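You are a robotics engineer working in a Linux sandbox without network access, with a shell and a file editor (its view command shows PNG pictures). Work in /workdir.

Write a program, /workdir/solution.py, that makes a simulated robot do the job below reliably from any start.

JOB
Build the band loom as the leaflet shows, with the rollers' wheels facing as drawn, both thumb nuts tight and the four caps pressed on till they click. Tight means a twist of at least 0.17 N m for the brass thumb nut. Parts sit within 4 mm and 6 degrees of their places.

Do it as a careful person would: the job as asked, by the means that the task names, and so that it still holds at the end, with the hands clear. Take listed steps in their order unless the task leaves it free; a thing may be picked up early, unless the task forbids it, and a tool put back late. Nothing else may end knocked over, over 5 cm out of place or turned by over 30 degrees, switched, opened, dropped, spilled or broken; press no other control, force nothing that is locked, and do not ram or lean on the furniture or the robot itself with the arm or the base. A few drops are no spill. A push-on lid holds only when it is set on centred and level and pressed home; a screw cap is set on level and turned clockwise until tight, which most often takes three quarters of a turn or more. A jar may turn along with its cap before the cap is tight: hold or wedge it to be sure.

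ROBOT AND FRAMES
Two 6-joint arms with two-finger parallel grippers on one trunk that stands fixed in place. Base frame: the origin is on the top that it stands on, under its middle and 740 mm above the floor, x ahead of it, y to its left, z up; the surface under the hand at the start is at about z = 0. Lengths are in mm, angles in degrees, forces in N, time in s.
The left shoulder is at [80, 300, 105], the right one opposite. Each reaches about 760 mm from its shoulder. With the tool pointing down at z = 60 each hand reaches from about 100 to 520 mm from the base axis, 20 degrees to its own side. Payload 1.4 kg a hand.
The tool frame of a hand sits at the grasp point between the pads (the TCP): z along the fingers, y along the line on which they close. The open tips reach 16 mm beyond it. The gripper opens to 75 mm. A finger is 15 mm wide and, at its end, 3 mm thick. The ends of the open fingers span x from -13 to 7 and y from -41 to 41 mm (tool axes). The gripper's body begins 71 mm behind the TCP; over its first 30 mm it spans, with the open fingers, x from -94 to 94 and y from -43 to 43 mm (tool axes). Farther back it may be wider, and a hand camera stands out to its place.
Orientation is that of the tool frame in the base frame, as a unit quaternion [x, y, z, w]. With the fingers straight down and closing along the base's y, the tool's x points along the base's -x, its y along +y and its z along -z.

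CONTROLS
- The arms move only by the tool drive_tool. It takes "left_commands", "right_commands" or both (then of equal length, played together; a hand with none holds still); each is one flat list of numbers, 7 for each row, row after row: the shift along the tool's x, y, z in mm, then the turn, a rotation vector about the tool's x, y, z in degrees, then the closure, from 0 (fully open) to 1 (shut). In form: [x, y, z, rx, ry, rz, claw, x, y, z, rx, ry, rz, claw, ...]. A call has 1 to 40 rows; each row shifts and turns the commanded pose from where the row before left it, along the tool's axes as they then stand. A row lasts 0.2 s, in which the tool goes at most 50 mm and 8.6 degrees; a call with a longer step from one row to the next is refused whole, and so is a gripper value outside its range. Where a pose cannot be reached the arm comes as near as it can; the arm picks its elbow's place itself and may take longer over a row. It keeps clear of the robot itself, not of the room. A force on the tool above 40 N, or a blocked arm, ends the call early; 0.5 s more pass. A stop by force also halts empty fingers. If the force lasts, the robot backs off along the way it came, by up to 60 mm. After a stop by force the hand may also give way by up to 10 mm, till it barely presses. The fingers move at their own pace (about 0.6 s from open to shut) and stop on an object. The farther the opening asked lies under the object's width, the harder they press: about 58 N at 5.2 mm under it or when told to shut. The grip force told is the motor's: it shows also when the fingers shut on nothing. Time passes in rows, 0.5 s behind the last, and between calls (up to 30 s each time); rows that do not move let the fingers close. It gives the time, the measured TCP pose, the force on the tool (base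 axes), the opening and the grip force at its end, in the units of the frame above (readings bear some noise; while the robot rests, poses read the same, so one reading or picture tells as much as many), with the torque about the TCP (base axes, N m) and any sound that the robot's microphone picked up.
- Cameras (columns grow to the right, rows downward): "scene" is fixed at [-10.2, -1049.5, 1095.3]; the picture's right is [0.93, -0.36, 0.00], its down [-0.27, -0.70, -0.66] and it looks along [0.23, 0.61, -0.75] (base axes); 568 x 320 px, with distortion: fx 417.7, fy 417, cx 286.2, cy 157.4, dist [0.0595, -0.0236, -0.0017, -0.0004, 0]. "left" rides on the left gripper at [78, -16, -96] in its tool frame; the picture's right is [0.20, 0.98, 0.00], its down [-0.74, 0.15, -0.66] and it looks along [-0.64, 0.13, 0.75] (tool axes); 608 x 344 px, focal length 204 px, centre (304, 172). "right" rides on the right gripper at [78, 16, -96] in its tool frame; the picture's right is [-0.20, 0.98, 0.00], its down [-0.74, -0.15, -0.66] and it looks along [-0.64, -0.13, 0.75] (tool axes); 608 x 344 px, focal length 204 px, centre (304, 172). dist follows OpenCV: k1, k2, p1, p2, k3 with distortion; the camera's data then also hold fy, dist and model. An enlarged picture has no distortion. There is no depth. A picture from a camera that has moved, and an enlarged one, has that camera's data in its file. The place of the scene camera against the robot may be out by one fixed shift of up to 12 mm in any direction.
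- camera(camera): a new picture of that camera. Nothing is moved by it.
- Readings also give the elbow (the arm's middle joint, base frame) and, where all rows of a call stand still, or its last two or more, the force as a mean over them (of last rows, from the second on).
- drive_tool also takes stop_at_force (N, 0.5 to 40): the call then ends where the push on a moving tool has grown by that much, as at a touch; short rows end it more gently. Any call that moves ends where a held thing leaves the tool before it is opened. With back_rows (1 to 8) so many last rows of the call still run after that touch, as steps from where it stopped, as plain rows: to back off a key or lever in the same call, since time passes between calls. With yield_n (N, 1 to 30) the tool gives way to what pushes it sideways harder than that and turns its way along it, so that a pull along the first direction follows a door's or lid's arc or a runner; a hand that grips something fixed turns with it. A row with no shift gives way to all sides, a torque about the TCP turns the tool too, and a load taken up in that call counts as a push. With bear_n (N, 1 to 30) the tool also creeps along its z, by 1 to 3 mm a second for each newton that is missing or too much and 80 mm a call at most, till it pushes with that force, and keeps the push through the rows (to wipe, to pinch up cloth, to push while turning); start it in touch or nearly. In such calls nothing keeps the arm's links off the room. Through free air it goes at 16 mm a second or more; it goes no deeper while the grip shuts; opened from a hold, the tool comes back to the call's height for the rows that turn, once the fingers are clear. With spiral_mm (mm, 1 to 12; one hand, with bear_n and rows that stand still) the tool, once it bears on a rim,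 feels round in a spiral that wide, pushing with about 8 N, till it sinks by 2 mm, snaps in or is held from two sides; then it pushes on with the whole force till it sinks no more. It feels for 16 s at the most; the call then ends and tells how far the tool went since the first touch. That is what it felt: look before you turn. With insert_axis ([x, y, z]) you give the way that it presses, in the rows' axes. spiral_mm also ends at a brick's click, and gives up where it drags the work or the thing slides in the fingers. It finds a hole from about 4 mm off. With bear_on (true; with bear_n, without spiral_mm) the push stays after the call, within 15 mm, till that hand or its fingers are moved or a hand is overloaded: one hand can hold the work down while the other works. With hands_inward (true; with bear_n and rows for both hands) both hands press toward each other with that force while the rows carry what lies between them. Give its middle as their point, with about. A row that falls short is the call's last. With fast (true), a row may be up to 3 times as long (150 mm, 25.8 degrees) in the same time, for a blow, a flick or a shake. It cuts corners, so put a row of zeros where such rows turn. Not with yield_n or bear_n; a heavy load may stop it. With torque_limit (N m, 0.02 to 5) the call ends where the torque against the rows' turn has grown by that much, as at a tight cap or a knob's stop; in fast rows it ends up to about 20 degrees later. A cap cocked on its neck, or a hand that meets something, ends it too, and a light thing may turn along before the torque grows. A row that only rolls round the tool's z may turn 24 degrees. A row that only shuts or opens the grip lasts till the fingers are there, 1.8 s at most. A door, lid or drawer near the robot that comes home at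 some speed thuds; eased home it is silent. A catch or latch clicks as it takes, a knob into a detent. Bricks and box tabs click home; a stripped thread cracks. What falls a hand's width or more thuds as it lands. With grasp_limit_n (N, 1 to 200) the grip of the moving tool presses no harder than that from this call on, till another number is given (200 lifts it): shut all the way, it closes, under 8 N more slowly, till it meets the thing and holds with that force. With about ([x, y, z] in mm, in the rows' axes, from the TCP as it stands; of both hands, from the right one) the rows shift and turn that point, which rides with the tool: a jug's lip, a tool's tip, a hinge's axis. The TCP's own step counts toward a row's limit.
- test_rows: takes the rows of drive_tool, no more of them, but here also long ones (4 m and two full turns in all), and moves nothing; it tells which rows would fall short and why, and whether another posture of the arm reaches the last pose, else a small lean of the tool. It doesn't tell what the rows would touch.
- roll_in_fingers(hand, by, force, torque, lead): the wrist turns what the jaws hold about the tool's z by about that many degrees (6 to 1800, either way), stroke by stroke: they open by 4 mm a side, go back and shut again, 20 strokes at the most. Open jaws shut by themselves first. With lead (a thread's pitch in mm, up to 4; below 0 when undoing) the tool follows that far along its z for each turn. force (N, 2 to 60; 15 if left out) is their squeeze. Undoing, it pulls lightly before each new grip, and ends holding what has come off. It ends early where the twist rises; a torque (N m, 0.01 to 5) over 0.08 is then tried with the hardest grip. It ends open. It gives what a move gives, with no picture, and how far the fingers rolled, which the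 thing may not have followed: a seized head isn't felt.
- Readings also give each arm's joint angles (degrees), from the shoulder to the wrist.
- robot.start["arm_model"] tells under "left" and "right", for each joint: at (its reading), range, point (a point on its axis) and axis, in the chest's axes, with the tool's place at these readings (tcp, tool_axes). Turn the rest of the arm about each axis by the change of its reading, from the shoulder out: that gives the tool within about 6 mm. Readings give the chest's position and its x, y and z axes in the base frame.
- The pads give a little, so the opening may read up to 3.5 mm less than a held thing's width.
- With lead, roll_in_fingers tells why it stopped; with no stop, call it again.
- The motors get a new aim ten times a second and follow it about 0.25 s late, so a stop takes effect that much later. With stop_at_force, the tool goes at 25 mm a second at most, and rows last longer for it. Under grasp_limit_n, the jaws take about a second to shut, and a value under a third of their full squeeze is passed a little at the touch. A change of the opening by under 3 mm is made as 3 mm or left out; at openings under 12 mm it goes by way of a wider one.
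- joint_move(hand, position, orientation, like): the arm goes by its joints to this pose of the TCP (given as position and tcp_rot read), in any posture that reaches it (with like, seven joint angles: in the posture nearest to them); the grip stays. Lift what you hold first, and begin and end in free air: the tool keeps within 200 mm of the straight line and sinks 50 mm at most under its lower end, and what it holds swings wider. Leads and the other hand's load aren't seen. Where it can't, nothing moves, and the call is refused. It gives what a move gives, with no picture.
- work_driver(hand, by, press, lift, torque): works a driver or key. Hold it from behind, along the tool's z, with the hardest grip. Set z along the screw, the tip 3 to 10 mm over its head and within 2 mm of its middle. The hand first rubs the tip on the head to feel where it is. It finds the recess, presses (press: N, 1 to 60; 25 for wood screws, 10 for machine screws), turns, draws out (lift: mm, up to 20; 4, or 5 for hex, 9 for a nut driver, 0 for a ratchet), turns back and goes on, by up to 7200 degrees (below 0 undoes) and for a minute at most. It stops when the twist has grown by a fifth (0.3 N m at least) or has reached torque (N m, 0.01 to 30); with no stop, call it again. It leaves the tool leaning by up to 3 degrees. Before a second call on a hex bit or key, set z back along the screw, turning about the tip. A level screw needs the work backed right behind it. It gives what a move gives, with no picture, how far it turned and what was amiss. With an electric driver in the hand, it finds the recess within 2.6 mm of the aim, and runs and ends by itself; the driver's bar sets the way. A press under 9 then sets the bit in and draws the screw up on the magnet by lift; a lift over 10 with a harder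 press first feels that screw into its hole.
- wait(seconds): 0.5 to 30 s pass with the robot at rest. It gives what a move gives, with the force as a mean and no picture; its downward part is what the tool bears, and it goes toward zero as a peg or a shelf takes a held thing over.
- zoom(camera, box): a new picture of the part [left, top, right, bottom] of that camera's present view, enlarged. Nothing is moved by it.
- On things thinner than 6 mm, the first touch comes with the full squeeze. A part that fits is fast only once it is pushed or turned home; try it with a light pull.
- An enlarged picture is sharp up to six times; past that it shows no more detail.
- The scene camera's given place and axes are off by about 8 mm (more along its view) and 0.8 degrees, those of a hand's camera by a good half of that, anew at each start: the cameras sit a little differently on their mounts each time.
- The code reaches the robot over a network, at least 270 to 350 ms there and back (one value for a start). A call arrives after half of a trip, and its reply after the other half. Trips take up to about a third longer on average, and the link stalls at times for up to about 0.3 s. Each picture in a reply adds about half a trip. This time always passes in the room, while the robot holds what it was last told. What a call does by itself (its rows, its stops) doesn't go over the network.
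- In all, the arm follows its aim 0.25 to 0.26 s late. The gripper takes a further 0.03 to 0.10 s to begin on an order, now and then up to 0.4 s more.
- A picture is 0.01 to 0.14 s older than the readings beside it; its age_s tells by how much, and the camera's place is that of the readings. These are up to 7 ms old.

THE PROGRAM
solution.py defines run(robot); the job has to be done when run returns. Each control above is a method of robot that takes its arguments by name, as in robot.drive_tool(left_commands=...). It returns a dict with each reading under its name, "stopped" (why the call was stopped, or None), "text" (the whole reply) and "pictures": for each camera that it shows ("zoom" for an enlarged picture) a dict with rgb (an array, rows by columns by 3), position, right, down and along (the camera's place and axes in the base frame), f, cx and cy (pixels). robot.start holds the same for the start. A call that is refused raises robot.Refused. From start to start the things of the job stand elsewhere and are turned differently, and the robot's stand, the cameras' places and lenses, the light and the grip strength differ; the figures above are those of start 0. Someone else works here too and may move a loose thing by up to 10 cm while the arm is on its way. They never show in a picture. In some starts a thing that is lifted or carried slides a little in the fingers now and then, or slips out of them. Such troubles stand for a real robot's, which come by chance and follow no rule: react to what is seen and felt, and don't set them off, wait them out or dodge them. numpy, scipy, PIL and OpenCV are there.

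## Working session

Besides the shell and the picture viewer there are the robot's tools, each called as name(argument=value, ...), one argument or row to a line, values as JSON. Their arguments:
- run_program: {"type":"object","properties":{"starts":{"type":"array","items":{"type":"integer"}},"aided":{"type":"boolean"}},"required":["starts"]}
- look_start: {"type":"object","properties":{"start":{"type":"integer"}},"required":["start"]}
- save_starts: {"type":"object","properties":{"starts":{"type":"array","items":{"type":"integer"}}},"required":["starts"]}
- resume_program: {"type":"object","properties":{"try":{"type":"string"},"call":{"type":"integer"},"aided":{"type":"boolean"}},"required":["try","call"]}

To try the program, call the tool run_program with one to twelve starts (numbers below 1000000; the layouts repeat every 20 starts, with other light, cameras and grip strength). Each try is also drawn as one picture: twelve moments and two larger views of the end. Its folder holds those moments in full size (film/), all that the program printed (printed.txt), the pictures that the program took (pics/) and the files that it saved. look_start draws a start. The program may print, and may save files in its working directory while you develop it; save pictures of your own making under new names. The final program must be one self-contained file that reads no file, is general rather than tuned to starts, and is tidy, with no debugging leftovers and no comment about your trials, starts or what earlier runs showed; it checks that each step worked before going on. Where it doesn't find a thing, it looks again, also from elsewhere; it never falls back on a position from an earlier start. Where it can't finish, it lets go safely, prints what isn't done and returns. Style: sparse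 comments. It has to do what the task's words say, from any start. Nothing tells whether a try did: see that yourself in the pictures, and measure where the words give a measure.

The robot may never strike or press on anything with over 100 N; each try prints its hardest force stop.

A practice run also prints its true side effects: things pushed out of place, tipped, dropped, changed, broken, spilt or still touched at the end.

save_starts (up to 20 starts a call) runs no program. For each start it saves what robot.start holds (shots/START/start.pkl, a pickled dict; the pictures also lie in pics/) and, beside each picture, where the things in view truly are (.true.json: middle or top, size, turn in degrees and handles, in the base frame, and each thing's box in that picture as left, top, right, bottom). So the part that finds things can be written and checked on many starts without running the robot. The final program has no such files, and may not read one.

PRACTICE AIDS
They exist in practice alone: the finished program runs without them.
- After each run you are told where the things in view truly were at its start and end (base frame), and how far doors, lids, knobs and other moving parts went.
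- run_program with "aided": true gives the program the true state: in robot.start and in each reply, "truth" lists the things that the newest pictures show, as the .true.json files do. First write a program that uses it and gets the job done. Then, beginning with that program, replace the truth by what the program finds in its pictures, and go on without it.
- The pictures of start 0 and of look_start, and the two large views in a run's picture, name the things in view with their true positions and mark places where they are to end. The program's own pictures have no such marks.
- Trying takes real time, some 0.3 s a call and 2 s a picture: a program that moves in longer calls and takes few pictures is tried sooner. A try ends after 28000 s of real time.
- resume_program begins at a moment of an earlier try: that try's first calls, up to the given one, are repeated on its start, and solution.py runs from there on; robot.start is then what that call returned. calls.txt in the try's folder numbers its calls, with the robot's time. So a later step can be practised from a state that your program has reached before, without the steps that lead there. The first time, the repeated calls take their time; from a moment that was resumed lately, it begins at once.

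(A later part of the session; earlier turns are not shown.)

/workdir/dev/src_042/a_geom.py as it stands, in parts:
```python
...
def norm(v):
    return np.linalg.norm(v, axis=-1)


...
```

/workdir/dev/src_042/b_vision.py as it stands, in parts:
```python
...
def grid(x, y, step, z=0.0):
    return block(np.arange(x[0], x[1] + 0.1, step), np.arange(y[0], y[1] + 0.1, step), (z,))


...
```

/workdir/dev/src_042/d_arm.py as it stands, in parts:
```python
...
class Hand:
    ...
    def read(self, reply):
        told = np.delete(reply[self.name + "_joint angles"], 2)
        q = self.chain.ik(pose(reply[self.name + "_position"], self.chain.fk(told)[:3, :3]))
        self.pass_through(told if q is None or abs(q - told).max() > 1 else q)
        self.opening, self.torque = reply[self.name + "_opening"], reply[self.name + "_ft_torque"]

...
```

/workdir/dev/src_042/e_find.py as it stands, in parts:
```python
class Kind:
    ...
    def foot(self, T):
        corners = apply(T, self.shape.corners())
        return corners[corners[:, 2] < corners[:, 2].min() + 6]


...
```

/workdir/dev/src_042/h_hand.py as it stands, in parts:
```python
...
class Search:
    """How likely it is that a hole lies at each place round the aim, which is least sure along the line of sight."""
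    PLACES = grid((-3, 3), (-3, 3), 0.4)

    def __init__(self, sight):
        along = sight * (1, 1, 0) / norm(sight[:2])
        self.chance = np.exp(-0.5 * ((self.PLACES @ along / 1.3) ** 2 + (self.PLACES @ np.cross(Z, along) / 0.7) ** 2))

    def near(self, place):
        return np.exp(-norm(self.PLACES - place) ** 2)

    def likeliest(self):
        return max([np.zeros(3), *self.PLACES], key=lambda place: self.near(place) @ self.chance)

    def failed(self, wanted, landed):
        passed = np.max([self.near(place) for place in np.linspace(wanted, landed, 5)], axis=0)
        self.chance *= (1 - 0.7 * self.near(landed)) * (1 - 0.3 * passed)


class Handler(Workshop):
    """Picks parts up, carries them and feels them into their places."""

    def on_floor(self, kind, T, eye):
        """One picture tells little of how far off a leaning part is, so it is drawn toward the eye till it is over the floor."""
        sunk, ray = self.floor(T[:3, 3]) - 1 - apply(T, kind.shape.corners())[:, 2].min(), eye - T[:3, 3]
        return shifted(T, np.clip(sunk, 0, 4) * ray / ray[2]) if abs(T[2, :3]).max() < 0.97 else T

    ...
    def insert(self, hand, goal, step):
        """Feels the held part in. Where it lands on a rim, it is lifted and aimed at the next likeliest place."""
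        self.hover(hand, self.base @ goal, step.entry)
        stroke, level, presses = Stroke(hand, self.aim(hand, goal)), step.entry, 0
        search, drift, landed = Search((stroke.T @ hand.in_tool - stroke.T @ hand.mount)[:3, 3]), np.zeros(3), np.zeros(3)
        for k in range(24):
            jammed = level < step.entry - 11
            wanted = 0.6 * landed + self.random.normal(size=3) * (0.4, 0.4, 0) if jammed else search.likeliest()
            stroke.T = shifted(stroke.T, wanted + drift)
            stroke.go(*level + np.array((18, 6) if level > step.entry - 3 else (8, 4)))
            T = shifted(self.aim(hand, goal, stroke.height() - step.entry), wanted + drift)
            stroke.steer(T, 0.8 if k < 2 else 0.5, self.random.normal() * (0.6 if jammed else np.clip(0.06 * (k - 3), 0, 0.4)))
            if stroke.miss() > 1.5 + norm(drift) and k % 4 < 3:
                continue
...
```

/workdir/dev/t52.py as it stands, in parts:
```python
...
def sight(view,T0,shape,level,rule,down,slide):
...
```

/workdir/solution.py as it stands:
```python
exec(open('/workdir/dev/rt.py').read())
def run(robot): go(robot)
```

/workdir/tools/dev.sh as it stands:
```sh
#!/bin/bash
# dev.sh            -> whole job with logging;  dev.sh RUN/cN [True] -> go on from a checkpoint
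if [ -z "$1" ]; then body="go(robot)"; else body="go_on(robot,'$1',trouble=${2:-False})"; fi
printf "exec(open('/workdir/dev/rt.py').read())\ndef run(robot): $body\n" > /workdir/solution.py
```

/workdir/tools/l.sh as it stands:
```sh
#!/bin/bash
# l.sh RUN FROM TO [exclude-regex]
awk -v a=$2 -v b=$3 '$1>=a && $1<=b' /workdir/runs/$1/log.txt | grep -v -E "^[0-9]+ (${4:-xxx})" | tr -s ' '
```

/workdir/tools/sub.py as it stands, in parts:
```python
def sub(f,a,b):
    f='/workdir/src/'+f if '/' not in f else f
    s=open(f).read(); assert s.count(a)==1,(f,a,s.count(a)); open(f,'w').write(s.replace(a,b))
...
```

View /workdir/view/s.png

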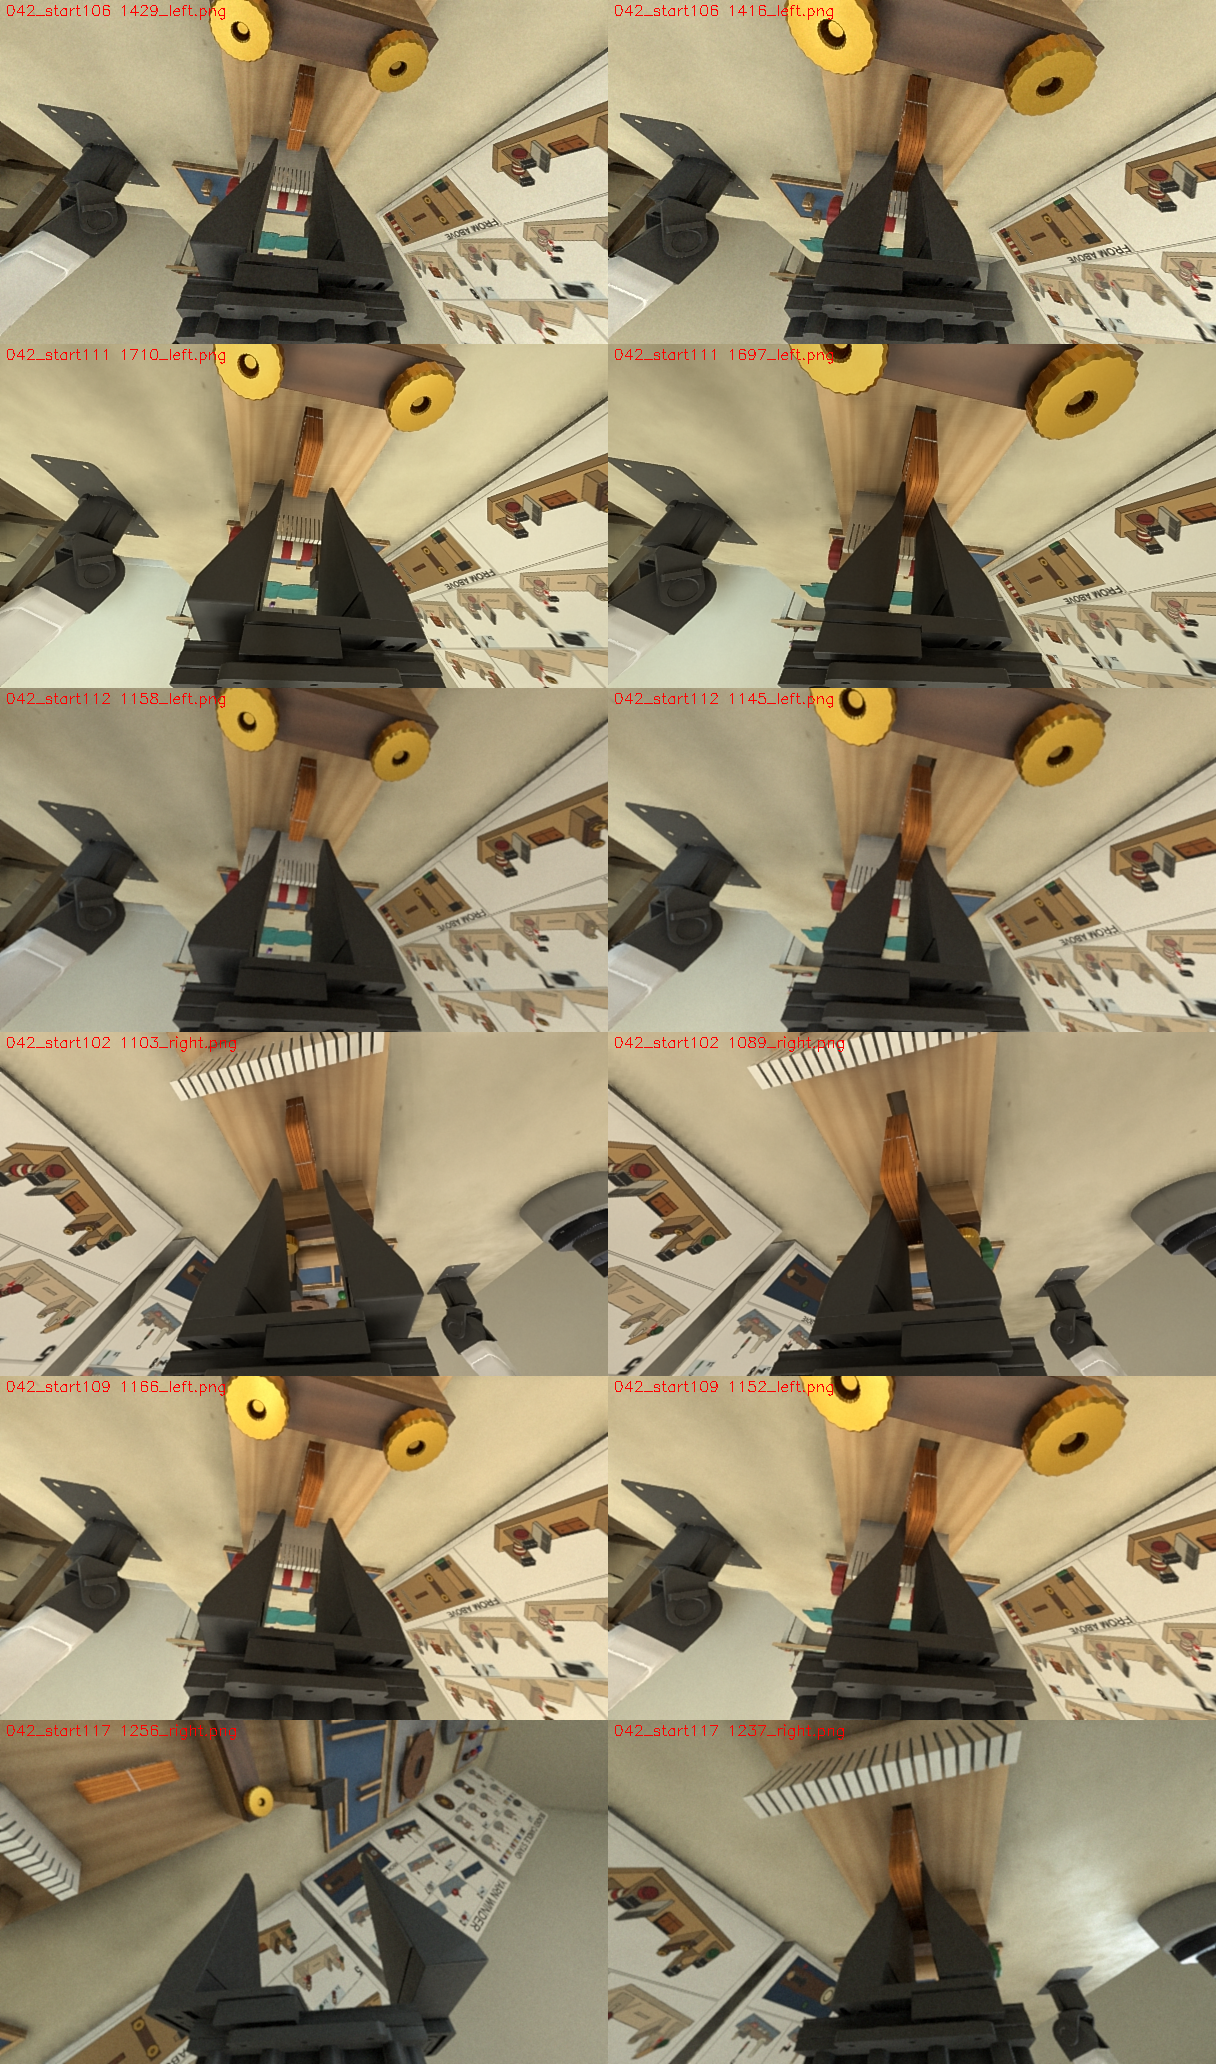

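```bash
cd /workdir; tools/l.sh 042_start117 890 1075 "sight|off|steer|  sink|  press" | cut -c1-170 | head -48; echo; tools/l.sh 042_start113 335 385 "sight|off|steer|  sink|  press" | cut -c1-170 | head -24;  tools/l.sh 042_start113 700 745 "sight|  sink|  press" | cut -c1-140 | head -20
```

```text
898 part cap 0.0 46 0.0 [ 0.23 -0.24 -0.01 0. 0. 0.06]
898 TROUBLE the cap is not where it was
911 detect cap [(0.63, array([ 132., -123., 9.])), (0.32, array([ 189., -508., 10.]))]
915 inspect [0.98, 0.77, 0.67, 0.35]
945 plan cap [ 134. -124. 10.] ('right', 'final', 1.5, 1, 22)
950 part cap 1.0 76 0.94 [ 0.44 -1.2 -2.37 -0.15 1.37 -0.17]
954 part cap 1.0 76 0.91 [ 0.28 -0.38 0.19 -0.19 0.47 0.01]
959 settled (np.float64(0.39389807456683046), np.float64(0.18187886014045052))
960 shut 21.6 [ 0.03 -0.08 -0.42 0.16 -0.21 0.05]
963 load 0.98 65 [ 0.74 -0.01 -0.58 -0.03 0.18 -0.03]
971 load 0.94 65 [-0.1 0.01 0.19 0. 0.29 0.01]
974 load 0.92 65 [-0.19 -0.11 0.25 0.14 0.01 -0.13]
978 load 0.95 44 [0.02 0.01 0.01 0.07 0.02 0.02]
978 sunk 0.2 [0. 0. 0.] [ 0.63 -0.37 0. ] [0. 0. 0.]
987 fitted cap 0.89 93 [134.82 45.84 99.32 -2.48 0.19 179.71]
987 DONE cap
987 plan cap [ 492. -289. 8.] ('right', 'final', 4.3, 8, 22)
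991 part cap 0.98 66 0.97 [ 1.72 -1.55 1.92 -1.47 -22.06 0.91]
991 TROUBLE the cap lies otherwise than planned
995 plan cap [ 493. -289. 14.] ('right', 'final', 4.3, 22, 22)
999 part cap 0.91 46 0.97 [-2.71 0.11 1.16 0.25 0.05 0.39]
1003 part cap 0.94 33 0.97 [-1.38 0.52 -0.44 -0.11 0.02 -0.72]
1009 settled (np.float64(1.6101112031511193), np.float64(0.4992290385750437))
1010 shut 21.6 [-0.4 1.01 -0.02 -0.29 -0.08 -0.01]
1013 load 0.62 55 [-7.88 0.09 9.32 -0.13 17.06 0.08]
1013 TROUBLE the cap is not seen in the fingers
1018 load 0.79 61 [-4.39 0.21 6. -0.16 6.45 0.31]
1023 load 0.77 61 [-0.04 0. 0.02 0.02 0.11 0.2 ]
1025 down 4.06
1030 part cap 1.0 64 1.0 [ 3.72 0.33 0.3 0.07 0.28 -0.25]
1032 plan cap [152. 2. 10.] ('right', 'final', 4.4, 0, 22)
1036 part cap 0.99 77 0.98 [ 1.46 -0.15 -0.88 0.14 0.1 -0.44]
1040 part cap 0.99 77 0.82 [-0.13 0.26 -0.29 0.11 -0.12 0.04]
1043 settled (np.float64(0.5268440815190237), np.float64(0.16290198217314353))
1044 shut 21.6 [ 0.66 0.12 0.16 0.09 0.06 -0.06]
1047 load 0.97 65 [ 0.11 0.07 -0.4 -0.2 2.78 0.02]
1052 load 0.91 64 [-0.1 -0.02 0.46 -0.01 -0.91 -0.02]
1055 load 0.89 64 [-0.15 -0.14 0.29 0.09 -0.28 -0.11]
1058 load 0.98 64 [ 0.06 0.1 -0.03 -0.04 -0.1 0.04]
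1062 load 0.93 43 [-0.01 -0.06 -0. -0.03 0.01 -0.04]
1062 sunk -0.5 [0. 0. 0.] [ 0.05 0.14 -0. ] [0. 0. 0.]
1071 fitted cap 1.0 100 [135.88 -46.37 100.71 -2.7 -0.63 179.68]
1071 DONE cap
1071 plan comb [440. 72. 47.] ('right', 'final', 4.1, 32, 8)
1075 part comb 0.97 94 0.99 [-0.35 1.16 -0.1 -0.84 0.28 0.09]

336 part nut 1.0 70 0.99 [-0.38 1.25 0.14 -0.42 0.05 0.01]
340 part nut 1.0 70 0.99 [ 0.2 0.17 -0.38 -0.23 0.09 -0. ]
345 settled (np.float64(0.39436552866685215), np.float64(0.05896899909266568))
346 shut 23.4 [-0.07 -0.38 0. -0.23 0.09 0.13]
349 load 0.87 46 [-0.91 -0.09 -0.39 0.04 -0.31 -0. ]
351 TROUBLE stopped in row 7 (right hand): the held thing left the tool; the commanded pose is now the measured one
364 detect nut [(0.65, array([ 336., -473., 5.])), (0.36, array([455., 54., 6.]))]
368 inspect [0.9, 0.68]
368 plan nut [ 335. -474. 6.] ('right', 'final', 5.0, 0, 25)
372 part nut 0.97 70 0.99 [ 0.67 -0.59 -0.41 0.06 0.29 0. ]
376 part nut 1.0 65 0.99 [ 0. 0.26 -0.33 0.05 0.16 0. ]
380 settled (np.float64(0.43218301608121074), np.float64(0.14138939392745634))
381 shut 23.7 [-0.74 0.42 0.21 -0.09 -0.2 0.08]
384 load 0.88 48 [-0.86 -0.11 0.01 0.08 -0.24 -0. ]
702 fitted post 0.93 115 [135.08 46.19 53.36 0.23 0.13 -0.01]
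702 DONE post
702 plan post [336. 166. 54.] ('left', 'final', 0.5, 40, 12)
708 part post 0.94 130 0.94 [-0.45 -1.08 -1.03 -0.08 0.09 -0.69]
712 part post 0.99 87 0.95 [-0.05 0.18 0.05 0.15 -0.23 0.11]
718 settled (np.float64(0.8365335045195259), np.float64(0.3587976170394882))
719 shut 11.2 [-0.14 0.31 -0.05 -0.16 -0.07 0.06]
722 load 0.93 60 [12.06 -0.09 9.23 0.13 -6.15 0.19]
727 load 0.97 79 [-1.65 -0.02 -0.93 0.3 -0.16 0.36]
727 off [ 4.73 1.08 67.45 2.74 -5.4 -0.59]
727 TROUBLE out of reach
732 load 0.97 77 [-0.16 0.02 0.01 -0.08 0.05 0.02]
737 load 0.98 62 [-0.9 -0.02 -1.62 -0.1 2.03 -0.32]
738 steer 6.03 miss 3.71
739 down 0.97
744 part post 1.0 112 1.0 [ 1.97 -0.34 -1.49 -0.42 -0.34 0.03]
```

```bash
cd /workdir; python3 - <<'E'
import sys; sys.path.insert(0,'tools')
from sub import sub
sub('h_hand.py',"PLACES = grid((-3, 3), (-3, 3), 0.4)","PLACES = grid((-6, 6), (-6, 6), 0.4)")
sub('h_hand.py',"""        along = sight * (1, 1, 0) / norm(sight[:2])
        self.chance = np.exp(-0.5 * ((self.PLACES @ along / 1.3) ** 2""","""        along, doubt = sight * (1, 1, 0) / norm(sight[:2]), np.clip(0.8 * norm(sight[:2]) / abs(sight[2]), 1.3, 2.2)
        self.chance = np.exp(-0.5 * ((self.PLACES @ along / doubt) ** 2""")
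sub('h_hand.py',"""        self.chance *= (1 - 0.7 * self.near(landed)) * (1 - 0.3 * passed)
""","""        self.chance *= (1 - 0.7 * self.near(landed)) * (1 - 0.3 * passed)
        skid = landed - wanted
        if norm(skid) > 4.5:  # had it landed short of the hole, it would have skidded in
            self.chance[(self.PLACES - wanted) @ skid / norm(skid) > -1] *= 0.3
""")
sub('h_hand.py',"""        search, drift, landed = Search((stroke.T @ hand.in_tool - stroke.T @ hand.mount)[:3, 3]), np.zeros(3), np.zeros(3)
""","""        search = Search(step.kind.foot(stroke.T @ hand.in_tool).mean(0) - (stroke.T @ hand.mount)[:3, 3] + (0, 0, 0))
        drift, landed = np.zeros(3), np.zeros(3)
""".replace(" + (0, 0, 0)",""))
E
cat > dev/t63.py <<'E'
exec(open('/workdir/dev/rt.py').read())
s=Search(np.array([123,10,-50.])); t=time.time()
for k in range(8):
    w=s.likeliest(); print(w.round(1),end=' '); s.failed(w,np.array([6.5,0.3,0]))
print(time.time()-t)
s=Search(np.array([90,10,-110.]))
for k in range(10):
    w=s.likeliest(); print(w[:2].round(1),end=' '); s.failed(w,w)
E
python3 dev/t63.py; grep -h " sunk " runs/04*/log.txt runs/038*/log.txt | python3 -c "
import sys,re,numpy as np
n=0;m=0
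for l in sys.stdin:
    v=[np.array(x.split(),float) for x in re.findall(r'\[(.*?)\]',l)]; n+=1; m+=np.linalg.norm(v[1]-v[0])>4.5
print(n,m)"
```

```text
[0. 0. 0.] [-1.6  0.   0. ] [-2.8 -0.4  0. ] [-4.  -0.4  0. ] [-4.4 -0.4  0. ] [-5.6 -0.4  0. ] [-5.6 -0.4  0. ] [-5.2 -0.4  0. ] 0.23725199699401855
[0. 0.] [0.8 0. ] [-1.2  0. ] [1.2 0.4] [-0.8 -0.4] [2. 0.] [-2.  0.] [0.  0.8] [ 0.4 -0.8] [-1.6 -0.8] 559 63
```

```bash
cd /workdir; tools/dev.sh; cp -r src dev/src_043
```

```text
(no output)
```

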